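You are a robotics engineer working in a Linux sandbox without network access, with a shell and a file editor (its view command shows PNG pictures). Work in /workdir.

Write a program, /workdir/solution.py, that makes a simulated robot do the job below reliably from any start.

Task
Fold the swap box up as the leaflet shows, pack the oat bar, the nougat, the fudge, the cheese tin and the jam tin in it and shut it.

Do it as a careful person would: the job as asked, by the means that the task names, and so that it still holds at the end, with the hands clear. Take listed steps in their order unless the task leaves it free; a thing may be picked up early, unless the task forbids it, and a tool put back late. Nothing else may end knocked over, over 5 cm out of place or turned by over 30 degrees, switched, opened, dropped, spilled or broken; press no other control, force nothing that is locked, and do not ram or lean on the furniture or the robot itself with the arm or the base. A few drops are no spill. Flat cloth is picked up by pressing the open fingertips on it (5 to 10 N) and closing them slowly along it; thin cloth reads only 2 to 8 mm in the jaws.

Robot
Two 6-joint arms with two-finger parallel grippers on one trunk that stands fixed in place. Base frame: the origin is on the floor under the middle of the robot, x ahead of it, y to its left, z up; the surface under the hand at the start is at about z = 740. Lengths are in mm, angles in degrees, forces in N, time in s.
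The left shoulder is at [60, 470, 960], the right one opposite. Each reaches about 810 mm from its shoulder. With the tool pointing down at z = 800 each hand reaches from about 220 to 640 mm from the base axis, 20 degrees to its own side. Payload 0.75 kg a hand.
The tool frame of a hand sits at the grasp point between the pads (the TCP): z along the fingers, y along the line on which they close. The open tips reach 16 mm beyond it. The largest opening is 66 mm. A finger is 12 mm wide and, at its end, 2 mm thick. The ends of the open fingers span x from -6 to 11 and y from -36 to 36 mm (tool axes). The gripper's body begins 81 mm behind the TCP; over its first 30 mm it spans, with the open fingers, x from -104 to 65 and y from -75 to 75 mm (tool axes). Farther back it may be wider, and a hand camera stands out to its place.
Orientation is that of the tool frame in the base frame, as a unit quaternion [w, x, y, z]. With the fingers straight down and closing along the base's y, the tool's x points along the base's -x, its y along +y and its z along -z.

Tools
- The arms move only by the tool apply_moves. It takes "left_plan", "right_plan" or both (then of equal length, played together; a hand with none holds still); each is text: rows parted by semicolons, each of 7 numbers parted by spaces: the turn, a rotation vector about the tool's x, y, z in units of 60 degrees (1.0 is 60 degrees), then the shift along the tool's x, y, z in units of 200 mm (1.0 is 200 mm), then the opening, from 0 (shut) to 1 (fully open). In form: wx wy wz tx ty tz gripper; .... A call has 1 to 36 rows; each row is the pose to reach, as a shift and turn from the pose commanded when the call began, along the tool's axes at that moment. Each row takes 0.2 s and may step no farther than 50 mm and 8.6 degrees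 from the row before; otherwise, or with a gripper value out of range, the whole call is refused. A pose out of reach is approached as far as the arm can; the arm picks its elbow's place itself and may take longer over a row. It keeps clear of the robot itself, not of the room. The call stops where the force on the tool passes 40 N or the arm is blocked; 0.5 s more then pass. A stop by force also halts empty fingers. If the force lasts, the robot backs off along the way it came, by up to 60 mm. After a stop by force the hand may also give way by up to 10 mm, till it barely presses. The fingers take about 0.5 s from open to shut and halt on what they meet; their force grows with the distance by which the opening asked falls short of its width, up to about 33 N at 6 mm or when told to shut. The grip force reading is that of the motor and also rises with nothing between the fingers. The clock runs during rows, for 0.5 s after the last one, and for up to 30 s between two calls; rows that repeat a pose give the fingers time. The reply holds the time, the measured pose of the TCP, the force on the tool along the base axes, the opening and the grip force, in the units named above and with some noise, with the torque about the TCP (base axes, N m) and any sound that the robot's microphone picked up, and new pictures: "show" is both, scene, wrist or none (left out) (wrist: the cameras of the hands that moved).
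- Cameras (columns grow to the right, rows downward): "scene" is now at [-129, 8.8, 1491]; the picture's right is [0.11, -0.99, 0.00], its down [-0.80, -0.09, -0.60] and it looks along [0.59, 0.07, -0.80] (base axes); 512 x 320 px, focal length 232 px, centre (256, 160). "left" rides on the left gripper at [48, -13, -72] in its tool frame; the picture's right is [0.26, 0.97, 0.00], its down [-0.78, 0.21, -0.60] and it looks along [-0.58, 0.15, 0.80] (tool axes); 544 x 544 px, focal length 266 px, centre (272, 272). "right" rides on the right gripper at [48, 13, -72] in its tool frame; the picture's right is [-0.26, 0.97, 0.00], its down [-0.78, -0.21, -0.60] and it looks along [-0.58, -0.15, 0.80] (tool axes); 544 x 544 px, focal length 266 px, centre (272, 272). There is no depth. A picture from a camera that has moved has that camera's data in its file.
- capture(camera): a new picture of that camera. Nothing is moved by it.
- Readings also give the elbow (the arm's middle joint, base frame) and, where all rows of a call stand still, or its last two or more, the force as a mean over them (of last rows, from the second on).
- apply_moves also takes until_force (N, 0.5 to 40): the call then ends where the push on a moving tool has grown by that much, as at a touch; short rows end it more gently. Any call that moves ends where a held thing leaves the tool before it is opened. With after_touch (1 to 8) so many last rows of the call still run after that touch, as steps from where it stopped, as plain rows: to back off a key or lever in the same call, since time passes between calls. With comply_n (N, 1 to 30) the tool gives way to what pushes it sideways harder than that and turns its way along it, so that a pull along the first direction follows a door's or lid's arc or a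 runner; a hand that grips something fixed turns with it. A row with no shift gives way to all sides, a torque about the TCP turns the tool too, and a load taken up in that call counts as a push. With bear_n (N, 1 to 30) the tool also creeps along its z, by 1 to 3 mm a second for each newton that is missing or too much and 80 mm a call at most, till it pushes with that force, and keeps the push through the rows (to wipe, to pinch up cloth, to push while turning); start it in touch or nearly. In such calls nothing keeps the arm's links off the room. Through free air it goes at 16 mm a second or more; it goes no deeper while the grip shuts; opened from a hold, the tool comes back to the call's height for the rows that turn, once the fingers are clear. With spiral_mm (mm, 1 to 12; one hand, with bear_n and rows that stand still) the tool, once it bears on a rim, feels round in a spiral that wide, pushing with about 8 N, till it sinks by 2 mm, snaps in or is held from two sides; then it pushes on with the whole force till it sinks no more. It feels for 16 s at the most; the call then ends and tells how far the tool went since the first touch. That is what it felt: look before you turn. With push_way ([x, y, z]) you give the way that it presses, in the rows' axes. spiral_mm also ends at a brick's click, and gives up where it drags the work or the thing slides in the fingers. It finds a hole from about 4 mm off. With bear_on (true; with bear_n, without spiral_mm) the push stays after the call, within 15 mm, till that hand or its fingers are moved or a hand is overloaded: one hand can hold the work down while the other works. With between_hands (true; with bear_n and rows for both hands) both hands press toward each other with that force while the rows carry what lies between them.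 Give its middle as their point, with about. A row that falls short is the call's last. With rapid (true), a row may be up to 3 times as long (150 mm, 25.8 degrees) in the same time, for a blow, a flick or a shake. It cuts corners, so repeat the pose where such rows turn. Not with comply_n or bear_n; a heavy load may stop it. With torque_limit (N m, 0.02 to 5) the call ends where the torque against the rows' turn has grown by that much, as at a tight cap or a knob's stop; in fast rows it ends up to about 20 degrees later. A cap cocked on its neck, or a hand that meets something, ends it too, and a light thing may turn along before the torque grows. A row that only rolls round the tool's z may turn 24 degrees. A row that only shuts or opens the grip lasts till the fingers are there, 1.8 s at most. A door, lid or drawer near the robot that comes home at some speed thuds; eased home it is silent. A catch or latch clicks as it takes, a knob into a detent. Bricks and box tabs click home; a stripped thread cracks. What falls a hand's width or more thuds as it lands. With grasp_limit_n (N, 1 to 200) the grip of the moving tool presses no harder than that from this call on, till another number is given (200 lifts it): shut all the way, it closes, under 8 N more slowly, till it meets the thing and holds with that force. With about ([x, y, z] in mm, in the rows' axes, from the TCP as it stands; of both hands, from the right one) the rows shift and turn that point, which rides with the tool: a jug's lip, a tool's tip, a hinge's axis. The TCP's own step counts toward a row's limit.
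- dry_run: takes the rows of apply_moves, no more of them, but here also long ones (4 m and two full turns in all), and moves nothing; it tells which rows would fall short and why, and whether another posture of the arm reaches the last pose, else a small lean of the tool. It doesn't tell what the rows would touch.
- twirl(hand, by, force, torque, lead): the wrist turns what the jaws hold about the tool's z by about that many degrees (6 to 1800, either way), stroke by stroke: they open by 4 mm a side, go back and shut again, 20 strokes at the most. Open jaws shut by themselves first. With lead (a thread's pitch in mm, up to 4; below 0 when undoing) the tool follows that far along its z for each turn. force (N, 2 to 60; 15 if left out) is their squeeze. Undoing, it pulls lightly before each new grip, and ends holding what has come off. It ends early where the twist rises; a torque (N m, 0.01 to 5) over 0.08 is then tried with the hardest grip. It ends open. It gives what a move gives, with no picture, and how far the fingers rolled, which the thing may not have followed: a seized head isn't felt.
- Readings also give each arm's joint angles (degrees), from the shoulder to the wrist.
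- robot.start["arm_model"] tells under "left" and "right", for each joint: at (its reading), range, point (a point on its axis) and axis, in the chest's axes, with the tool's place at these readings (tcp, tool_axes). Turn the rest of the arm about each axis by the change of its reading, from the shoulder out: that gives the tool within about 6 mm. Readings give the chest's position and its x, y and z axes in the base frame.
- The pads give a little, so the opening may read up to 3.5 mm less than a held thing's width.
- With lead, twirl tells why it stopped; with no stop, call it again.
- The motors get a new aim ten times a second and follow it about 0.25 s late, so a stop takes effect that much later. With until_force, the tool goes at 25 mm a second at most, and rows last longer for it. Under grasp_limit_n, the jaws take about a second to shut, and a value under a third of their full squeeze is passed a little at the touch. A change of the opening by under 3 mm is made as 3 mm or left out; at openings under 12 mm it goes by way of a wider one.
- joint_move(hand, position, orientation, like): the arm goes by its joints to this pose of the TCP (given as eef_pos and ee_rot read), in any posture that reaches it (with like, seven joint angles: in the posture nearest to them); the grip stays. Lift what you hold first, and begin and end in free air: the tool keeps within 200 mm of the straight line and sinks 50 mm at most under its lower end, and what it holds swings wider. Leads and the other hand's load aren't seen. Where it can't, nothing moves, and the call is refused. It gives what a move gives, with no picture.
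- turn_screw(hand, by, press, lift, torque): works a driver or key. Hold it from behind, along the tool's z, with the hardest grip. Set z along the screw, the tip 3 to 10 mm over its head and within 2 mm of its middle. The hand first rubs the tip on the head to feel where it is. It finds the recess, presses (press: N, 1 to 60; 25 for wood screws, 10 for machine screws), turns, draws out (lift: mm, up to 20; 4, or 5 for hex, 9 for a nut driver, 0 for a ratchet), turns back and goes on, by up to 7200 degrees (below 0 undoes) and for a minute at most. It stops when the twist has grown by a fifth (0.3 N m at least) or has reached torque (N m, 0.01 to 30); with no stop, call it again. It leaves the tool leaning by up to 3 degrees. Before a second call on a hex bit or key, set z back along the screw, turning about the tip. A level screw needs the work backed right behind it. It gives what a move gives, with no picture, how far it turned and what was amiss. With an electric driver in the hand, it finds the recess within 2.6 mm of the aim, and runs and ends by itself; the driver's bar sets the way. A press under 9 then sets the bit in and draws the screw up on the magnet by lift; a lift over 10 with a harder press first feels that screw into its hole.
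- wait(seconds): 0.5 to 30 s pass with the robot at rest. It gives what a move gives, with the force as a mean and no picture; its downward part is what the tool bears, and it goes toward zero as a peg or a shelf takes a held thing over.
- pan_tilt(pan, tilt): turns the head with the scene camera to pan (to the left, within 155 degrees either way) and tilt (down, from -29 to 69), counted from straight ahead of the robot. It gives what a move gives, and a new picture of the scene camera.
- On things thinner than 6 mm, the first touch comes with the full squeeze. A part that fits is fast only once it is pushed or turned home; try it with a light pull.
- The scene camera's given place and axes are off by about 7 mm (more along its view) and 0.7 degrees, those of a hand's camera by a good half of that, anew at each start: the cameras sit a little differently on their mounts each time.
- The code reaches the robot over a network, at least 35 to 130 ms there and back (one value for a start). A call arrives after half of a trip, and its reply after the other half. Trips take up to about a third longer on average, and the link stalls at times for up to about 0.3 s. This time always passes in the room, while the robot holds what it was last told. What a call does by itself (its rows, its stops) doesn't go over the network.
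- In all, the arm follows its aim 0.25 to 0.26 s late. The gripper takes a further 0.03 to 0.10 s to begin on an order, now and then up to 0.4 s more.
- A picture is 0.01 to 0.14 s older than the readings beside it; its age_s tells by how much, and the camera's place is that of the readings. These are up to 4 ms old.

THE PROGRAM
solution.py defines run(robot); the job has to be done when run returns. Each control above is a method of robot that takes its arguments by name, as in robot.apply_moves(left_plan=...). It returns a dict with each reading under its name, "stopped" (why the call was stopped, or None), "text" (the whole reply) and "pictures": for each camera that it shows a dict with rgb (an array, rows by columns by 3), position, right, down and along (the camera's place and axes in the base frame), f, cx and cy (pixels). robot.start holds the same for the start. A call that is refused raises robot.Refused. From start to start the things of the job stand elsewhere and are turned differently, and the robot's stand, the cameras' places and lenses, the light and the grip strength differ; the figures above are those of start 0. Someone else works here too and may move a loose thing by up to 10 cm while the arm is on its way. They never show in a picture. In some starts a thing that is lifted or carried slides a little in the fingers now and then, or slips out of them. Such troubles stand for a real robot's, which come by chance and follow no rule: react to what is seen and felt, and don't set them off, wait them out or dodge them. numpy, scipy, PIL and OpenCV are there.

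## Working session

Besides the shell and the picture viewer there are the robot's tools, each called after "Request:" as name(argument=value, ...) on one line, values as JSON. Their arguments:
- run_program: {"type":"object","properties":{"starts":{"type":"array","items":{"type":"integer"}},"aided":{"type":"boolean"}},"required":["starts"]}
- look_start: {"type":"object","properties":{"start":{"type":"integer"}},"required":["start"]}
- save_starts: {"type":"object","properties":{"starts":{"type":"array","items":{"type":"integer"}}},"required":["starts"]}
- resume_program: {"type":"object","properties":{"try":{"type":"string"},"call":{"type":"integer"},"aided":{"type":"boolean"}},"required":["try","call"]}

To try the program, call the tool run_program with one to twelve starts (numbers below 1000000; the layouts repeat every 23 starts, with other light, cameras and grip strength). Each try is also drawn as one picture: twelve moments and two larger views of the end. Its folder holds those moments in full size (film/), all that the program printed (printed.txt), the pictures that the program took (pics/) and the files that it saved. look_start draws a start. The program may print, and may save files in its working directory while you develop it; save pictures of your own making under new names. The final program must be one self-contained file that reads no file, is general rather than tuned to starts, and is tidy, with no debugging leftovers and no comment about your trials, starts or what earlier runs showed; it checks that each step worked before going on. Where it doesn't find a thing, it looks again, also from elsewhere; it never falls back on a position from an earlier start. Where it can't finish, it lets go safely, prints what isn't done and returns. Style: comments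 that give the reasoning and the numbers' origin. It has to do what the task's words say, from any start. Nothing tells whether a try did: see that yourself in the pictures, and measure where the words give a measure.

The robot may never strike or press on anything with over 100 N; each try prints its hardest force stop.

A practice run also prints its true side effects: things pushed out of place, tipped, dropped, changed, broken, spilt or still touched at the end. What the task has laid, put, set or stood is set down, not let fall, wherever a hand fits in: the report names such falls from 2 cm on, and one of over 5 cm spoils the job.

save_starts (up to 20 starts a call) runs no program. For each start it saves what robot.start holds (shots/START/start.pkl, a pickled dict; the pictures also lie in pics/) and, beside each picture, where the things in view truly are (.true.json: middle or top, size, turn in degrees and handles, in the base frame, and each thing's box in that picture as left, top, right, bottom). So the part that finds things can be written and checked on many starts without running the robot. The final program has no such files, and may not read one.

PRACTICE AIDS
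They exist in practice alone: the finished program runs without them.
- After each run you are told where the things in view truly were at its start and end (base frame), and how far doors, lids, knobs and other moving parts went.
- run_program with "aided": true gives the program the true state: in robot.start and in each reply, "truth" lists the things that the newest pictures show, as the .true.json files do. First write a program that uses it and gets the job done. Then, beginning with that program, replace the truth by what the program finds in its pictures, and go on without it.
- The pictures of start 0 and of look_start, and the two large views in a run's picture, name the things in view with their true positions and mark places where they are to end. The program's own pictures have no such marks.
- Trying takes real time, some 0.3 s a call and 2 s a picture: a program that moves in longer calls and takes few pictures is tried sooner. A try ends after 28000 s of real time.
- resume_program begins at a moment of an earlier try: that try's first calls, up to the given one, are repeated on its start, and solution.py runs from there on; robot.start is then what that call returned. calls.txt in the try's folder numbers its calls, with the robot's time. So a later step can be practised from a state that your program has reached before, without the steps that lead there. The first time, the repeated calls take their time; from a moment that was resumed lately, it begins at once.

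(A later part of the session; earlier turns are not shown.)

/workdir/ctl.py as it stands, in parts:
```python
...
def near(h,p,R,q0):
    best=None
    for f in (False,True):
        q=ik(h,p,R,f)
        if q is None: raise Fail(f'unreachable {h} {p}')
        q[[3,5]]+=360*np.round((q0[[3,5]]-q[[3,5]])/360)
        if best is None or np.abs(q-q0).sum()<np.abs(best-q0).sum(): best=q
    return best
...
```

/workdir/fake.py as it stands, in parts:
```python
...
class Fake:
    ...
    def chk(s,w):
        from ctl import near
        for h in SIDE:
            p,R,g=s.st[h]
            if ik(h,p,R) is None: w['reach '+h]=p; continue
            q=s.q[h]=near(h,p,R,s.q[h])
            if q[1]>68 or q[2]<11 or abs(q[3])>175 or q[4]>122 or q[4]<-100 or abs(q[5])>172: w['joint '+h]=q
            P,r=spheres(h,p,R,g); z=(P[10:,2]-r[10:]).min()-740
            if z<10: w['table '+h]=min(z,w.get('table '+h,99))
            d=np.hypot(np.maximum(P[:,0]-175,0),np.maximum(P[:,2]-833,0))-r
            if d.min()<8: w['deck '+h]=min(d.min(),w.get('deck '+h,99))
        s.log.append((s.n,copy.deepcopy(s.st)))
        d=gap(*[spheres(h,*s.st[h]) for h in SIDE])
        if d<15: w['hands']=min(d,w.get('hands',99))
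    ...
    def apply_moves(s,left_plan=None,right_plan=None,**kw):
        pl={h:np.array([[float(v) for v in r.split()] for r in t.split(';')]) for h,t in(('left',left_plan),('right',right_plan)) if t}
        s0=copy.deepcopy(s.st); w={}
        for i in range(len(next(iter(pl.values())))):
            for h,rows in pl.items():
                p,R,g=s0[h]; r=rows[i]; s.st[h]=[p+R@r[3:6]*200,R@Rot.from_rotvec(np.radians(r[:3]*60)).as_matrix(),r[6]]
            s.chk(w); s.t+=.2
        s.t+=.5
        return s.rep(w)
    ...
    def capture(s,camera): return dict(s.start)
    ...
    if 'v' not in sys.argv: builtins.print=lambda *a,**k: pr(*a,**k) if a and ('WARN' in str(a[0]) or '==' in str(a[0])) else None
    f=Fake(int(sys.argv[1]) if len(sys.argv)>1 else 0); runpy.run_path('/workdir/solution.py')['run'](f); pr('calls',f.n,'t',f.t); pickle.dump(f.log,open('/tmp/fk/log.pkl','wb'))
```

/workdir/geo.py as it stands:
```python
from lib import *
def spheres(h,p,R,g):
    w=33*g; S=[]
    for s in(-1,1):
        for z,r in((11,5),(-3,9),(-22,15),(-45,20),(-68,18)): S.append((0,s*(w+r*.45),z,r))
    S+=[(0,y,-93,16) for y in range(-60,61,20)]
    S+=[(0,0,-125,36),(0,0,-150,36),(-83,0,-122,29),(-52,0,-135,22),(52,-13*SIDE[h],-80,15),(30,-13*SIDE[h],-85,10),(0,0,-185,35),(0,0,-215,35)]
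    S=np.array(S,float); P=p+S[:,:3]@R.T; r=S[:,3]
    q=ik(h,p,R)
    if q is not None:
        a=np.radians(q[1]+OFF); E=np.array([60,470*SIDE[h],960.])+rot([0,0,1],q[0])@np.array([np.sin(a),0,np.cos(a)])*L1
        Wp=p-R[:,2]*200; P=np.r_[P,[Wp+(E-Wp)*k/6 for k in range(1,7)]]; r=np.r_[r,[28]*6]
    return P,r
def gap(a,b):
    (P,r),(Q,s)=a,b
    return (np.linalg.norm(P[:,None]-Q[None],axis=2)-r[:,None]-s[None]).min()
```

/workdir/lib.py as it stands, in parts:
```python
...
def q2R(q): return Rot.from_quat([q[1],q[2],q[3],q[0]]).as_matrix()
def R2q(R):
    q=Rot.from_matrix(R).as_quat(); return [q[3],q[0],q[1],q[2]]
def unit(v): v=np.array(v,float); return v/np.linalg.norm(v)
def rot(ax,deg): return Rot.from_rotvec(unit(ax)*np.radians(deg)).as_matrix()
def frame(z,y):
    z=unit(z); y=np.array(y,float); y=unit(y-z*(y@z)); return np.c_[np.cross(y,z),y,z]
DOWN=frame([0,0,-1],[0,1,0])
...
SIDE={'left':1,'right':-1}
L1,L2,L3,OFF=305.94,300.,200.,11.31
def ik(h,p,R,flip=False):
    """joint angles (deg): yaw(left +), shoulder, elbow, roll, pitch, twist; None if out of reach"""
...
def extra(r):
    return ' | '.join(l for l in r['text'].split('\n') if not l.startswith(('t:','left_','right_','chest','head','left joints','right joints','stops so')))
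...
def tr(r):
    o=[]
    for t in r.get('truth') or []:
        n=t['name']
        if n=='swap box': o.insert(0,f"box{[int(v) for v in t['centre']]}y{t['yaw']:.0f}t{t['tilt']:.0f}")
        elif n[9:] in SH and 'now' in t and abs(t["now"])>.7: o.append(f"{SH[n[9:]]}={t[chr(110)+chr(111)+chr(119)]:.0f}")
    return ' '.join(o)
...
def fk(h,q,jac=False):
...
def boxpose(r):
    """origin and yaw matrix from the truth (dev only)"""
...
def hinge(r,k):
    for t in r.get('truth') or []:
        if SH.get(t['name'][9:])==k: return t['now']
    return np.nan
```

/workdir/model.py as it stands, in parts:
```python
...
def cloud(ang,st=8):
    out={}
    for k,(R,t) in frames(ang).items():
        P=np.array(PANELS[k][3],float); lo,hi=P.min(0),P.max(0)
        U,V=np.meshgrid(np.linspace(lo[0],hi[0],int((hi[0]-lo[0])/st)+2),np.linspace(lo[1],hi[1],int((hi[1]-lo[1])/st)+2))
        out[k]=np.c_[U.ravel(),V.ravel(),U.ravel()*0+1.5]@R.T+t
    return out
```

```bash
cd /workdir
mkdir -p old && cp job.py ctl.py chain.py old/ && cat > arm.py <<'E'
from lib import *
import copy
Z=np.array([0,0,1.])
LAG_UP=np.array([-.13,.25,-.04,-.23,-.24,-.23]); LAG_DN=np.array([.12,1.68,.92,.23,.27,.25])
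KP=np.array([60,400,400,90,150,60.])
class Fail(Exception): pass
def lag(q,d,press=0):
    re=np.sin(np.radians(q[1]+OFF))*1.02; rw=np.sin(np.radians(q[1]+q[2]))
    up=LAG_UP.copy(); dn=LAG_DN.copy(); up[1]=.2+.1*re; dn[1]=.07+1.35*re+1.13*rw; dn[2]=.07+.9*rw
    dn[1:3]=up[1:3]+(dn-up)[1:3]*np.clip(1-press/22,0,1)
    return (up+dn)/2+(up-dn)/2*d
def near(h,p,R,q0):
    best=None
    for f in (False,True):
        q=ik(h,p,R,f)
        if q is None: raise Fail(f'unreachable {h} {p}')
        q[[3,5]]+=360*np.round((q0[[3,5]]-q[[3,5]])/360)
        if best is None or np.abs(q-q0).sum()<np.abs(best-q0).sum(): best=q
    return best
def at(tip,R,w=0,f=0): return np.array(tip,float)-R@np.array([0,f*w/2,16.]),R,w
def between(a,b,step,turn):
    rv=Rot.from_matrix(a[1].T@b[1]).as_rotvec()
    n=max(1,int(np.ceil(max(np.linalg.norm(b[0]-a[0])/step,np.degrees(np.linalg.norm(rv))/turn))))
    return [(a[0]+(b[0]-a[0])*k/n,a[1]@Rot.from_rotvec(rv*k/n).as_matrix(),a[2]+(b[2]-a[2])*k/n if n>1 and b[2]>0 else b[2]) for k in range(1,n+1)]
STAY=(None,None,None)
class Arm:
    def __init__(s,bot,h): s.b=bot; s.h=h; s.limit=200; s.reset(); s.way=np.zeros(6)
    def reset(s): s.want=s.cmd=(s.p,s.R,min(66,s.w)); s.load=np.zeros(3)
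    p=property(lambda s:np.array(s.b.last[s.h+'_eef_pos'],float))
    R=property(lambda s:q2R(s.b.last[s.h+'_ee_rot']))
    F=property(lambda s:np.array(s.b.last[s.h+'_force'],float))
    w=property(lambda s:s.b.last[s.h+'_grip_width'])
    def tip(s,f=0): return s.p+s.R@[0,f*s.w/2,16]
    @property
    def q(s):
        j=s.b.last[s.h+'_joint angles']; k=-SIDE[s.h]
        return near(s.h,s.p,s.R,np.array([k*j[0],j[1],j[3],k*j[4],j[5],k*j[6]]))
    def go(s,*poses,step=30,turn=7,load=None,limit=None,**kw):
        path=[s.want]
        for pose in poses or [STAY]:
            path+=between(path[-1],[o if n is None else n for o,n in zip(path[-1],pose)],step,turn)
        load=s.load if load is None else np.array(load,float)+np.zeros(3)
        ramp=3 if np.abs(load-s.load).max()>3 else 1
        path=path[1:]+[path[-1]]*(ramp+1-len(path))
        q0=near(s.h,*s.want[:2],s.q); cmds=[s.cmd]; lim=None; way=s.way
        for i,(p,R,w) in enumerate(path):
            q=near(s.h,p,R,q0); way=np.clip(way+(q-q0)/.15,-1,1); q0=q
            F=s.load+(load-s.load)*min(1,(i+1)/ramp)
            qc=q-lag(q,way,-F[2])+np.degrees(fk(s.h,q,True)[:3].T@F/KP)
            if qc[1]>67 or qc[2]<13 or abs(qc[5])>170 or abs(qc[3])>170 or qc[4]>121: lim=qc
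            cmds+=between(cmds[-1],(*fk(s.h,qc),w),48,8.4)
        if lim is not None: print('WARN LIMIT',s.b.n,s.h,lim)
        s.want=path[-1]; s.load=load; s.way=way
        if limit: kw['grasp_limit_n']=s.limit=limit
        for i in range(1,len(cmds),36):
            p0,R0,_=s.cmd; part=cmds[i:i+36]; s.cmd=part[-1]
            if 'bear_n' in kw: kw['push_way']=list(R0.T@-Z)
            kw[s.h+'_plan']=';'.join(' '.join('%.5f'%v for v in [*np.degrees(Rot.from_matrix(R0.T@R).as_rotvec())/60,*R0.T@(p-p0)/200,np.clip(w/66,0,1)]) for p,R,w in part)
            s.b.call('apply_moves',**kw)
        if 'bear_n' in kw: s.sync()
        s.b.save()
    def sync(s):
        d=Z*(s.p[2]-s.want[0][2]); s.want=(s.want[0]+d,*s.want[1:]); s.cmd=(s.cmd[0]+d,*s.cmd[1:])
    def bear(s,n,*poses,side=0,settle=6,**kw):
        s.go(*poses,*[STAY]*settle,load=np.array(side)-Z*n,bear_n=n,**kw)
    def by(s,d,**kw): s.go((s.want[0]+d,None,None),**kw)
    def jump(s,p,R):
        q=ik(s.h,p,R)
        if q is None: raise Fail('unreachable')
        s.way=np.sign(q-s.q); pc,Rc=fk(s.h,q-lag(q,s.way)); k=-SIDE[s.h]
        s.b.call('joint_move',hand=s.h,position=list(pc),orientation=R2q(Rc),like=[k*q[0],q[1],0,q[2],k*q[3],q[4],k*q[5]])
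        s.want=(np.array(p,float),R,s.want[2]); s.cmd=(pc,Rc,s.want[2]); s.load=np.zeros(3); s.b.save()
class Bot:
    def __init__(s,robot):
        s.n=0; s.r=robot; s.last=robot.start; s.L=Arm(s,'left'); s.R=Arm(s,'right'); s.hist={}; s.mem={}
        if robot.start['t']>0:
            st=pickle.load(open(open('/workdir/resume.txt').read().strip()+'/state.pkl','rb'))
            k=min(st,key=lambda k:abs(st[k]['t']-robot.start['t'])); s.n=k
            for a in (s.L,s.R): a.want,a.cmd,a.way,a.load=st[k][a.h]
            s.hist={i:v for i,v in st.items() if i<=k}; s.mem=copy.deepcopy(st[k]['mem'])
    def call(s,name,**kw):
        s.last=getattr(s.r,name)(**kw); s.n+=1
        if extra(s.last): print('  !',s.n,extra(s.last)[:150])
        if s.last['stopped'] or 'out of reach' in s.last['text']:
            s.L.reset(); s.R.reset(); s.save(); raise Fail('stopped')
    def save(s):
        s.hist[s.n]=copy.deepcopy({'t':s.last['t'],'mem':s.mem,'read':{k:v for k,v in s.last.items() if k not in('pictures','text')},**{a.h:(a.want,a.cmd,a.way,a.load) for a in(s.L,s.R)}})
        if not hasattr(type(s.r),'fake') : pickle.dump(s.hist,open('state.pkl','wb'))
    def snap(s,*cams):
        for c in cams: r=s.r.capture(camera=c)
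        if 'truth' in r: s.last['truth']=r['truth']
        return r
E
cat > job.py <<'E'
from arm import *
import model,geo
sin=lambda a:np.sin(np.radians(a)); cos=lambda a:np.cos(np.radians(a))
def leanb(tilt,az,roll=0):
    """tool whose fingers lean by tilt toward azimuth az; roll 0: jaws level, big camera ahead"""
    r=rot(Z,az)[:,0]
    return frame(r*sin(tilt)-Z*cos(tilt),np.cross(Z,r))@rot(Z,roll)
class Job:
    def __init__(s,robot):
        s.b=Bot(robot); s.L,s.R=s.b.L,s.b.R; s.m=s.b.mem; s.fake=hasattr(type(robot),'fake'); s.ang=s.m.setdefault('ang',{})
        s.O,s.B=s.m.get('pose') or boxpose(s.b.last)
    def W(s,u,v,z=0): return s.O+s.B@np.array([u,v,z],float)
    def D(s,u,v,z=0): return s.B@np.array([u,v,z],float)
    def loc(s,p): return s.B.T@(p-s.O)
    yaw=property(lambda s:np.degrees(np.arctan2(s.B[1,0],s.B[0,0])))
    def see(s,snap=None):
        if not s.fake:
            if snap: s.b.snap(*snap)
            for k in model.PANELS:
                a=hinge(s.b.last,k)
                if a==a: s.ang[k]=a
            if any(t['name']=='swap box' for t in s.b.last['truth']): s.O,s.B=boxpose(s.b.last)
        s.m['pose']=(s.O,s.B)
    def rep(s,tag,a=None,keys=None):
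        s.see(); o=''
        if a: o=f"e{np.round(s.B.T@(a.p-a.want[0])).astype(int)} F{np.round(s.B.T@a.F).astype(int)} w{a.w:.0f}"
        C=model.cloud(s.ang)
        for x in (s.L,s.R):
            P,r=geo.spheres(x.h,x.p,x.R,x.w/66); P=(P[10:]-s.O)@s.B
            for k,c in C.items():
                d=(np.linalg.norm(P[:,None]-c[None],axis=2)-r[10:,None]).min()
                if d<6: print(f'  WARN {x.h} body near {k} {d:.0f} at {tag}')
        old=s.m.get('shown',{}); ch=' '.join(f'{k}={v:.0f}' for k,v in s.ang.items() if abs(v-old.get(k,0))>1.5 or keys and k in keys); s.m['shown']={k:v if abs(v-old.get(k,0))>1.5 else old.get(k,0) for k,v in s.ang.items()}
        if not s.fake: print(f'#{s.b.n} {tag} {o} box {s.O[0]:.0f},{s.O[1]:.0f},{s.yaw:.0f} {ch}')
    def rise(s,a,z=125):
        if a.load[2]<-1: a.bear(2,(a.p,None,None),settle=4); a.by(Z*22,load=0,step=8); a.sync()
        if a.want[0][2]<740+z-5: a.go((np.r_[a.want[0][:2],740+z],None,None),load=0)
    def reach(s,a,pose,z=125):
        p,R,w=pose; top=np.r_[p[:2],max(p[2],740+z)]; s.rise(a,z); q=ik(a.h,top,R)
        if q is None: raise Fail('unreachable')
        if np.abs(q-a.q).max()>40: a.jump(top,R); a.go((None,None,w),pose)
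        else: a.go((top,R,w),pose)
    def park(s,a): s.rise(a); a.jump(*{'left':([370,330,930],DOWN),'right':([370,-200,930],DOWN)}[a.h])
    def hold(s,a,u,v,tilt,az,roll,force=20):
        s.reach(a,at(s.W(u,v,14),leanb(tilt,az,roll))); a.bear(force,settle=9,bear_on=True)
        if s.fake: a.load=-Z*force
    def shift(s,a,pt,to,force=20):
        """slide the box with the holding hand till its point pt lies at to"""
        for attempt in range(2):
            s.see(); d=np.r_[to,740]-s.W(*pt)
            if np.linalg.norm(d)<5: break
            goal=a.p+d; a.bear(9,(goal,None,None),side=unit(d)*4,step=10,settle=2)
            for i in range(4):
                e=(goal-a.p)*[1,1,0]
                if np.linalg.norm(e)<3: break
                a.bear(9,(a.want[0]+e*.8,None,None),side=unit(d)*4,step=6,settle=1)
            if s.fake: s.O=s.O+d
            a.bear(force,(a.p,None,None),bear_on=True); s.rep('shifted',a)
    def turn(s,yaw1=0):
        """the right hand is the pivot, the left swings the lid"""
        s.see()
        if abs(s.yaw-yaw1)<4: return
        s.R.bear(8,bear_on=True); s.hold(s.L,0,170,15,-40,0,force=10)
        for attempt in range(4):
            s.see(); d=yaw1-s.yaw
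            if abs(d)<2: break
            c=s.R.tip(); p=s.L.want[0]; t=s.L.tip(); n=int(abs(d)/2)+1
            s.L.bear(12,*[(p+(rot(Z,d*k/n)-np.eye(3))@((t-c)*[1,1,0]),None,None) for k in range(1,n+1)],side=unit(np.cross(Z,t-c))*np.sign(d)*4,settle=2)
            if s.fake: s.B=rot(Z,d)@s.B; s.O=s.O+(rot(Z,d)-np.eye(3))@((s.O-c)*[1,1,0])
            s.rep('turned',s.L)
        s.R.bear(20,(s.R.p,None,None),bear_on=True); s.rise(s.L)
    def lift(s,H,name,h,n,length,f,P=21,N=10,cal=70,rest=20):
        """pinch-roll. returns the table height reading"""
        n=s.D(*n); ax=np.cross(n,Z); R0=frame(-Z,n*f); RR=lambda a:rot(ax,a)@R0
        a0=-(66-length)/2-1; hover=.2
        for attempt in range(5):
            h0=s.W(*h)
            def A(d,z,a,w=66): return at(h0+n*d+Z*z,RR(a),w,-f)
            def tip(k): t=H.tip(k*f)-h0; return np.array([t@n,t[2]])
            if attempt==0:
                s.reach(H,A(-cal,24,-9)); H.bear(4); zB=tip(1)[1]-3
                H.go((H.want[0]+Z*10,None,66),A(-cal,zB+14,5),load=0); H.bear(4); zA=tip(-1)[1]
                if s.fake: zA,zB=3.8,1
                H.by(Z*14,load=0)
            t0=np.degrees(np.arcsin((zB+hover-zA)/66))
            H.go(A(a0,zA+14,t0),A(a0,zA+5,t0),step=15); H.bear(P)
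            for i in range(3):
                e=tip(1)[1]-tip(-1)[1]-(zB+hover-zA)-.2
                if abs(e)<.35 or s.fake: break
                t0-=np.clip(e,-2,2)/1.15; H.bear(P,A(a0,tip(-1)[1],t0),settle=2)
            g=length-10; pre=f'zA{zA:.1f} zB{zB:.1f} t{t0:.1f} A{tip(-1)} B{tip(1)}'
            H.go(*[(None,None,g)]*6,limit=N)
            w=H.w if not s.fake else length+4; dA,z=tip(-1) if not s.fake else (-4,4); ok=w>length-6; pre+=f' > A{dA:.0f} w{w:.0f}'
            if ok:
                H.bear(P,*[(*A(dA,z,t0+a,w)[:2],g) for a in (.7,1.4,2.1,3,4.5,6)],settle=0)
                ok=H.w>length-6 or s.fake; pre+=f' > A{tip(-1)[0]:.0f} w{H.w:.0f}'
            if ok:
                if not s.fake: w=H.w; dA,z=tip(-1)
                H.bear(P,*[(*A(dA,z,a,w)[:2],g) for a in np.linspace(t0+11,44,7)],settle=0)
                ok=H.w>length-7 or s.fake
            s.rep(f'roll {pre} > A{tip(-1)}',H)
            p=H.p; R=H.want[1]; q=p+Z+R[:,1]*f*(66-H.w)/2
            H.go((p,None,g),(p,None,g),(p+Z,None,g),(q,None,66),STAY,STAY,(q-R[:,2]*30,None,66),A(-16,55,0),load=0,limit=200); H.sync()
            s.see()
            if s.fake or (s.ang[name]+(name=='iw')*s.ang['wt']>rest): return zB
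            if s.ang[name]<2: hover-=.4
        raise Fail('lift')
    def crease(s,name,h,n,length,goal,f):
        """lift a panel off the table and fold it over. h: point on the hinge, n: outward; f: finger (+-1) that is outermost"""
        H=s.L; zB=s.lift(H,name,h,n,length,f,rest=15); n=s.D(*n); R0=frame(-Z,n*f); h0=s.W(*h); k=length/49
        def Bf(d,z,w=66): return at(h0+n*d+Z*(z+zB),R0,w,f)
        def arc(t,r,w=66): return Bf(r*k*cos(t)+1.5*sin(t),1.5+r*k*sin(t)-1.5*cos(t),w)
        H.go(Bf(length+9,45),Bf(length+9,4))
        s.R.bear(22,side=n*4,settle=2,bear_on=True)
        H.go(Bf(45*k,8*k),Bf(35*k,22*k),Bf(22*k,30*k),arc(75,35),arc(90,35,55),arc(110,37,40),step=8,load=-n*5)
        H.go(*[arc(t,40,30) for t in np.linspace(120,min(goal,150),4)],step=8,load=-n*4-Z*10)
        if goal>150: H.bear(18,arc(goal,40,30),step=5)
        s.rep('over',H)
        H.go(*[arc(t,38,30) for t in np.linspace(goal,70,6)],Bf(30,65,30),step=15,load=0); H.sync()
        s.R.bear(20,(s.R.p,None,None),settle=2,bear_on=True)
        if s.fake: s.ang[name]=.59*(goal-16)
        s.rep(name)
    def ear(s,H,su,sv,tilt=0,goal=165,r=34,z=25):
        name={-1:'L',1:'R'}[su]+{-1:'f',1:'b'}[sv]+'e'; s.see(); k=su*sv
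        T=rot(np.cross(Z,unit([*(s.W(su*101,sv*88)[:2]-[60,470*SIDE[H.h]]),0])),-tilt)
        def P(e,side=82,w=0): return at(s.W(su*(101.5+35/np.tan(np.radians(side))-r*sin(e)),sv*(88+r*cos(e)),z),T@frame(-Z,s.D(k*cos(e),sin(e))),w)
        e0=s.ang.get(name,0); s0=s.ang.get(name[0]+'s',72)
        p=P(e0,s0,36); s.reach(H,(p[0]+Z*35,*p[1:]))
        H.go(p,P(e0),STAY,STAY,step=12,limit=200)
        H.go(*[P(e) for e in np.linspace(e0,goal,23)[1:]],turn=8.2); s.rep('earmax',H)
        p=P(95,78,24)
        H.go(*[P(e) for e in np.linspace(goal,95,10)[1:]],p,p,(p[0]+Z*35,None,None),(p[0]+Z*70,None,None),turn=8.2)
        if s.fake: s.ang[name]=85
        s.rep(name)
    def front(s,last):
        H=s.R; s.see()
        def T(d,z,w=0,a=25,f=1): return at(s.W(0,-91.5-d,z),frame(s.D(0,sin(a),-cos(a)),s.D(0,1)),w,f)
        def P(fw,top,w=0,a=25,r=42):
            return T(49*cos(fw)+7*cos(fw+top/2)+(r-7)*cos(fw+top)+2*sin(fw+top),1.5+49*sin(fw)+7*sin(fw+top/2)+(r-7)*sin(fw+top)-2*cos(fw+top),w,a)
        if not last:
            s.reach(H,T(116,14)); H.bear(2); z=s.loc(H.tip())[2] if not s.fake else 0; s.rep(f'table{z:.1f}',H)
            H.go(T(116,z+1.5),T(103,z+1.5),T(98,z+6),T(92,z+17),T(82,z+32),T(68,z+44),step=6,load=s.D(0,2)); s.rep('up1',H)
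            H.go(*[P(a,60) for a in range(20,91,10)],step=8); s.rep('up2',H)
            H.go(P(90,75),P(90,90),step=8); s.rep('up3',H)
            H.go(P(90,60),P(75,50),P(55,40),T(70,90),step=12,load=0)
            if s.fake: s.ang.update(fw=44,wt=17,iw=17)
        else:
            s.reach(H,T(65,72))
            H.go(*[P(a,45) for a in range(40,71,10)],P(80,55,30),P(90,65,60),P(90,80,60),step=8,load=s.D(0,2)); s.rep('up',H)
            H.go(P(90,95,52,22),P(90,110,46,16,40),step=6,load=-Z*4); s.rep('down1',H)
            H.go(P(90,125,39,10,38),P(90,140,32,5,37),P(90,155,24,0,36),step=5); s.rep('down2',H)
            p=at(s.W(0,-88,14),frame(-Z,s.D(0,1)))
            H.go(p,STAY,STAY,STAY,STAY,load=0); s.rep('squeezed',H)
            H.go((None,None,30),STAY,STAY,(p[0]+Z*70,None,None))
            if s.fake: s.ang.update(fw=90,wt=90,iw=90,Ls=90,Rs=90)
        s.rep('front')
E
cat > solution.py <<'E'
import sys,os; sys.path.insert(0,'/workdir')
from job import *
def run(robot):
    j=Job(robot); L,R=j.L,j.R
    def stage(k):
        if j.m.get('done',0)>=k: return False
        j.k=k; return True
    def done(): j.m['done']=j.k; j.b.save(); print('== stage',j.k,'ends at call',j.b.n)
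    if stage(1):
        j.park(L); j.hold(R,0,-64,38,90,-45); j.shift(R,(0,0),(412,118)); j.turn(); done()
    if stage(2):
        j.see(['scene']); j.shift(R,(-101.5,62),(312,180))
        j.crease('Ls',(-101.5,62),(-1,0),49,148,1); j.rise(L); j.shift(R,(101.5,62),(483,182))
        j.crease('Rs',(101.5,62),(1,0),49,148,1); j.rise(L); done()
    if stage(3):
        j.shift(R,(0,0),(392,120)); j.ear(L,1,1); j.ear(L,-1,1); done()
    if stage(4):
        j.hold(R,55,-150,45,90,-100); j.ear(L,-1,-1); done()
    if stage(5):
        j.park(L); j.hold(R,-30,-145,44,85,150); j.shift(R,(101.5,-88),(426,60)); j.ear(L,1,-1,6); done()
    if stage(6):
        j.rise(L); j.park(R); j.lift(L,'iw',(0,-147.4),(0,-1),45.6,-1,cal=68,rest=8); done()
    if stage(7):
        j.hold(L,0,40,30,-60,0); j.front(False); j.rise(R); j.shift(L,(0,0),(340,85)); done()
    if stage(8):
        j.front(True); j.rise(R); done()
E
sed -i 's/from ctl import near/from arm import near/' fake.py; sed -i "s/pickle.dump(f.log,open('\/tmp\/fk\/log.pkl','wb'))/pickle.dump(f.log,open('\/tmp\/fk\/log.pkl','wb'))/" fake.py; sed -i "s/if not hasattr(type(s.r),'fake') : pickle/pickle/" arm.py
python3 - <<'E'
s=open('/workdir/fake.py').read()
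s=s.replace("            s.chk(w); s.t+=.2","""                if 'bear_n' in kw:
                    p,R,g=s.st[h]; p[2]+=743-min((p+R@[0,k*33*g,16])[2] for k in(-1,1))
            s.chk(w); s.t+=.2""")
open('/workdir/fake.py','w').write(s)
E
python3 fake.py 0
```

```text
== stage 1 ends at call 17
== stage 2 ends at call 63
== stage 3 ends at call 77
== stage 4 ends at call 89
== stage 5 ends at call 106
== stage 6 ends at call 122
== stage 7 ends at call 136
== stage 8 ends at call 143
calls 143 t 256.19999999999607
```

Request:
run_program(starts=[0], aided=true)

```text
start 0: the program crashed; ended at 33 s after 21 calls; force stops 1, the hardest at 53 N; side effects: swap box is still touched; picture: runs/034_start0/film.png
truly, at the start (base frame, mm): swap box middle [438.0, 59.0, 741.0], turned 7.0 degrees; oat bar middle [308.0, -228.0, 749.0], turned -107.0 degrees; swap box inside top [438.0, 61.0, 743.0], turned 7.0 degrees; nougat middle [391.0, -214.0, 749.0], turned -106.0 degrees; fudge middle [455.0, -247.0, 748.0], turned -93.0 degrees; cheese tin middle [252.0, -349.0, 749.0], turned -81.0 degrees; jam tin middle [475.0, -328.0, 749.0], turned -88.0 degrees; swap box left side middle [313.0, 44.0, 741.0], turned to 0.0 degrees (shut 90.0, open 0.0); swap box left front ear middle [327.0, -73.0, 741.0], turned to -0.0 degrees (shut 90.0, open 0.0); swap box front wall middle [452.0, -56.0, 741.0], turned to -0.0 degrees (shut 90.0, open 0.0); swap box wall top middle [455.0, -84.0, 741.0], turned to -0.0 degrees (shut 90.0, open 0.0); swap box left back ear middle [299.0, 159.0, 741.0], turned to 0.0 degrees (shut 90.0, open 0.0); swap box inner wall middle [459.0, -111.0, 741.0], turned to 0.0 degrees (shut 90.0, open 0.0); swap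 box back wall middle [424.0, 175.0, 741.0], turned to -0.0 degrees (shut 90.0, open 0.0); swap box right side middle [563.0, 74.0, 741.0], turned to 0.0 degrees (shut 90.0, open 0.0); swap box right front ear middle [577.0, -42.0, 741.0], turned to -0.0 degrees (shut 90.0, open 0.0)
truly, at the end (base frame, mm): swap box middle [414.0, 123.0, 741.0], turned 4.0 degrees; oat bar middle [308.0, -228.0, 749.0], turned -107.0 degrees; swap box inside top [414.0, 125.0, 743.0], turned 4.0 degrees; nougat middle [391.0, -214.0, 749.0], turned -106.0 degrees; fudge middle [455.0, -247.0, 748.0], turned -93.0 degrees; cheese tin middle [252.0, -349.0, 749.0], turned -81.0 degrees; jam tin middle [475.0, -328.0, 749.0], turned -88.0 degrees; swap box front wall middle [422.0, 7.0, 742.0], turned to 0.1 degrees (shut 90.0, open 0.0); swap box left back ear middle [280.0, 229.0, 742.0], turned to 0.3 degrees (shut 90.0, open 0.0); swap box left side middle [288.0, 114.0, 742.0], turned to 0.2 degrees (shut 90.0, open 0.0); swap box wall top middle [424.0, -21.0, 742.0], turned to 0.0 degrees (shut 90.0, open 0.0); swap box inner wall middle [426.0, -48.0, 742.0], turned to 0.0 degrees (shut 90.0, open 0.0); swap box left front ear middle [296.0, -3.0, 742.0], turned to 0.1 degrees (shut 90.0, open 0.0); swap box right front ear middle [548.0, 15.0, 742.0], turned to 0.0 degrees (shut 90.0, open 0.0); swap box back wall middle [405.0, 239.0, 742.0], turned to 0.0 degrees (shut 90.0, open 0.0); swap box right side middle [540.0, 132.0, 742.0], turned to 0.2 degrees (shut 90.0, open 0.0)
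truly, parts that move: swap box left side turns from 90 (shut) to 0 (open) degrees: 0 at the start, 0 to 0.2 on the way, 0.2 at the end; swap box left front ear turns from 90 (shut) to 0 (open) degrees: -0 at the start, -0 to 0.1 on the way, 0.1 at the end; swap box front wall turns from 90 (shut) to 0 (open) degrees: -0 at the start, -0 to 0.1 on the way, 0.1 at the end; swap box wall top turns from 90 (shut) to 0 (open) degrees: -0 at the start, -0 to -0 on the way, 0 at the end; swap box left back ear turns from 90 (shut) to 0 (open) degrees: 0 at the start, 0 to 0.3 on the way, 0.3 at the end; swap box inner wall turns from 90 (shut) to 0 (open) degrees: 0 at the start, 0 to 0 on the way, 0 at the end; swap box back wall turns from 90 (shut) to 0 (open) degrees: -0 at the start, -0 to -0 on the way, 0 at the end; swap box right side turns from 90 (shut) to 0 (open) degrees: 0 at the start, 0 to 0.2 on the way, 0.2 at the end
#10 shifted e[1 2 0] F[-8 -9 25] w0 box 412,124,4 
#12 shifted e[2 2 0] F[ 1 -1 26] w0 box 414,123,4 
== stage 1 ends at call 12
  ! 20 stopped in row 4 (left hand): the force on the tool passed its limit at 53 N (the readings are from after the stop); the commanded pose is now the mea
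Traceback (most recent call last):
  File "solution.py", line 13, in run
    j.crease('Ls',(-101.5,62),(-1,0),49,148,1); j.rise(L); j.shift(R,(101.5,62),(483,182))
    ~~~~~~~~^^^^^^^^^^^^^^^^^^^^^^^^^^^^^^^^^^
  File "/workdir/job.py", line 110, in crease
    H=s.L; zB=s.lift(H,name,h,n,length,f,rest=15); n=s.D(*n); R0=frame(-Z,n*f); h0=s.W(*h); k=length/49
              ~~~~~~^^^^^^^^^^^^^^^^^^^^^^^^^^^^^
  File "/workdir/job.py", line 86, in lift
    H.go(A(a0,zA+14,t0),A(a0,zA+5,t0),step=15); H.bear(P)
                                                ~~~~~~^^^
  File "/workdir/arm.py", line 65, in bear
    s.go(*poses,*[STAY]*settle,load=np.array(side)-Z*n,bear_n=n,**kw)
    ~~~~^^^^^^^^^^^^^^^^^^^^^^^^^^^^^^^^^^^^^^^^^^^^^^^^^^^^^^^^^^^^^
  File "/workdir/arm.py", line 59, in go
    s.b.call('apply_moves',**kw)
    ~~~~~~~~^^^^^^^^^^^^^^^^^^^^
  File "/workdir/arm.py", line 85, in call
    s.L.reset(); s.R.reset(); s.save(); raise Fail('stopped')
                                        ^^^^^^^^^^^^^^^^^^^^^
arm.Fail: stopped
```

```bash
cd /workdir && python3 - <<'E'
s=open('arm.py').read()
s=s.replace("""            qc=q-lag(q,way,-F[2])+np.degrees(fk(s.h,q,True)[:3].T@F/KP)
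""","""            aim=lambda F:q-lag(q,way,-F[2])+np.degrees(fk(s.h,q,True)[:3].T@F/KP)
            qc=aim(F); pc,Rc=fk(s.h,qc); dz=0
            if 'bear_n' in kw: dz=pc[2]-fk(s.h,aim(np.r_[F[:2],s.load[2]]))[0][2]
""").replace("between(cmds[-1],(*fk(s.h,qc),w),48,8.4)","between(cmds[-1],(pc-Z*dz,Rc,w),48,8.4)")
s=s.replace("        if 'bear_n' in kw: s.sync()\n","        if 'bear_n' in kw: s.cmd=(s.cmd[0]+Z*dz,*s.cmd[1:]); s.sync()\n")
open('arm.py','w').write(s)
s=open('job.py').read()
s=s.replace("A(a0,zA+5,t0),step=15); H.bear(P)","A(a0,zA+5,t0),step=15); H.bear(4,settle=4); H.bear(P)")
open('job.py','w').write(s)
E
python3 fake.py 0
```

```text
== stage 1 ends at call 17
== stage 2 ends at call 65
== stage 3 ends at call 79
== stage 4 ends at call 91
== stage 5 ends at call 108
== stage 6 ends at call 125
== stage 7 ends at call 139
== stage 8 ends at call 146
calls 146 t 260.09999999999593
```

Request:
run_program(starts=[0], aided=true)

```text
start 0: the program crashed; ended at 105 s after 53 calls; force stops 0; side effects: swap box is still touched; picture: runs/035_start0/film.png
truly, at the start (base frame, mm): swap box middle [438.0, 59.0, 741.0], turned 7.0 degrees; oat bar middle [308.0, -228.0, 749.0], turned -107.0 degrees; swap box inside top [438.0, 61.0, 743.0], turned 7.0 degrees; nougat middle [391.0, -214.0, 749.0], turned -106.0 degrees; fudge middle [455.0, -247.0, 748.0], turned -93.0 degrees; cheese tin middle [252.0, -349.0, 749.0], turned -81.0 degrees; jam tin middle [475.0, -328.0, 749.0], turned -88.0 degrees; swap box left side middle [313.0, 44.0, 741.0], turned to 0.0 degrees (shut 90.0, open 0.0); swap box left front ear middle [327.0, -73.0, 741.0], turned to -0.0 degrees (shut 90.0, open 0.0); swap box front wall middle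 [452.0, -56.0, 741.0], turned to -0.0 degrees (shut 90.0, open 0.0); swap box wall top middle [455.0, -84.0, 741.0], turned to -0.0 degrees (shut 90.0, open 0.0); swap box left back ear middle [299.0, 159.0, 741.0], turned to 0.0 degrees (shut 90.0, open 0.0); swap box inner wall middle [459.0, -111.0, 741.0], turned to 0.0 degrees (shut 90.0, open 0.0); swap box back wall middle [424.0, 175.0, 741.0], turned to -0.0 degrees (shut 90.0, open 0.0); swap box right side middle [563.0, 74.0, 741.0], turned to 0.0 degrees (shut 90.0, open 0.0); swap box right front ear middle [577.0, -42.0, 741.0], turned to -0.0 degrees (shut 90.0, open 0.0)
truly, at the end (base frame, mm): swap box middle [421.0, 119.0, 741.0], turned 0.0 degrees; oat bar middle [308.0, -228.0, 749.0], turned -107.0 degrees; swap box inside top [421.0, 120.0, 743.0], turned 0.0 degrees; nougat middle [391.0, -214.0, 749.0], turned -106.0 degrees; fudge middle [455.0, -247.0, 748.0], turned -93.0 degrees; cheese tin middle [252.0, -349.0, 749.0], turned -81.0 degrees; jam tin middle [475.0, -328.0, 749.0], turned -88.0 degrees; swap box front wall middle [420.0, 2.0, 742.0], turned to 0.1 degrees (shut 90.0, open 0.0); swap box wall top middle [420.0, -26.0, 742.0], turned to -0.0 degrees (shut 90.0, open 0.0); swap box left back ear middle [295.0, 235.0, 742.0], turned to 0.4 degrees (shut 90.0, open 0.0); swap box left side middle [294.0, 119.0, 741.0], turned to 0.0 degrees (shut 90.0, open 0.0); swap box inner wall middle [420.0, -53.0, 742.0], turned to -0.0 degrees (shut 90.0, open 0.0); swap box left front ear middle [294.0, 2.0, 742.0], turned to 0.1 degrees (shut 90.0, open 0.0); swap box right front ear middle [546.0, 1.0, 742.0], turned to 0.1 degrees (shut 90.0, open 0.0); swap box back wall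 middle [421.0, 235.0, 742.0], turned to 0.1 degrees (shut 90.0, open 0.0); swap box right side middle [547.0, 118.0, 742.0], turned to 0.2 degrees (shut 90.0, open 0.0)
truly, parts that move: swap box left side turns from 90 (shut) to 0 (open) degrees: 0 at the start, 0 to 0.3 on the way, 0 at the end; swap box left front ear turns from 90 (shut) to 0 (open) degrees: -0 at the start, -0 to 0.1 on the way, 0.1 at the end; swap box front wall turns from 90 (shut) to 0 (open) degrees: -0 at the start, -0 to 0.2 on the way, 0.1 at the end; swap box wall top turns from 90 (shut) to 0 (open) degrees: -0 at the start, -0 to -0 on the way, -0 at the end; swap box left back ear turns from 90 (shut) to 0 (open) degrees: 0 at the start, 0 to 0.4 on the way, 0.4 at the end; swap box inner wall turns from 90 (shut) to 0 (open) degrees: 0 at the start, 0 to 0 on the way, -0 at the end; swap box back wall turns from 90 (shut) to 0 (open) degrees: -0 at the start, -0 to 0.1 on the way, 0.1 at the end; swap box right side turns from 90 (shut) to 0 (open) degrees: 0 at the start, 0 to 0.3 on the way, 0.2 at the end
#6 shifted e[-2 -1  0] F[-5 -7 24] w0 box 413,116,4 
#11 turned e[-8 -1  0] F[-11   2   9] w0 box 421,118,2 
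#12 turned e[-7 -1  0] F[-12   3  14] w0 box 424,118,1 
== stage 1 ends at call 16
#19 shifted e[0 0 0] F[-5 -4 25] w0 box 418,120,0 
#30 roll zA6.0 zB1.1 t-4.0 A[-9.2  5.8] B[56.2  1.3] > A11 w45 > A12 w39 > A[11.9  3.7] e[2 2 0] F[-5  7 31] w39 box 418,120,0 
#35 roll zA6.0 zB1.1 t-4.4 A[-10.6   6.5] B[54.3  1.4] > A13 w41 > A[13.1  4. ] e[-10   1  -1] F[-11   7  24] w41 box 421,118,-0 
#40 roll zA6.0 zB1.1 t-4.7 A[-10.7   7.2] B[54.6  1.7] > A13 w41 > A[13.5  3.9] e[-10   2  -2] F[-8  4 32] w41 box 421,118,-0 
#45 roll zA6.0 zB1.1 t-5.1 A[-9.1  7.4] B[56.2  1.5] > A15 w41 > A[15.3  4.4] e[-12   2  -2] F[-8  3 28] w41 box 421,119,-0 
#51 roll zA6.0 zB1.1 t-5.1 A[-9.   7.3] B[56.   1.5] > A15 w41 > A[14.6  4.2] e[-11   2  -2] F[-10   6  35] w41 box 421,119,-0 
Traceback (most recent call last):
  File "solution.py", line 13, in run
    j.crease('Ls',(-101.5,62),(-1,0),49,148,1); j.rise(L); j.shift(R,(101.5,62),(483,182))
    ~~~~~~~~^^^^^^^^^^^^^^^^^^^^^^^^^^^^^^^^^^
  File "/workdir/job.py", line 110, in crease
    H=s.L; zB=s.lift(H,name,h,n,length,f,rest=15); n=s.D(*n); R0=frame(-Z,n*f); h0=s.W(*h); k=length/49
              ~~~~~~^^^^^^^^^^^^^^^^^^^^^^^^^^^^^
  File "/workdir/job.py", line 107, in lift
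    raise Fail('lift')
arm.Fail: lift
```

```bash
cd /workdir; ls; wc -l *.py
```

```text
__pycache__
arm.py
chain.py
ctl.py
fake.py
fit.py
geo.py
hist.py
job.py
lib.py
model.py
mont.py
old
opt.py
pics
resume.txt
runs
shots
solution.py
start0
vis.py
   94 arm.py
   21 chain.py
  112 ctl.py
   55 fake.py
   27 fit.py
   16 geo.py
   10 hist.py
  156 job.py
  120 lib.py
   32 model.py
   14 mont.py
   26 opt.py
   26 solution.py
   24 vis.py
  733 total
```

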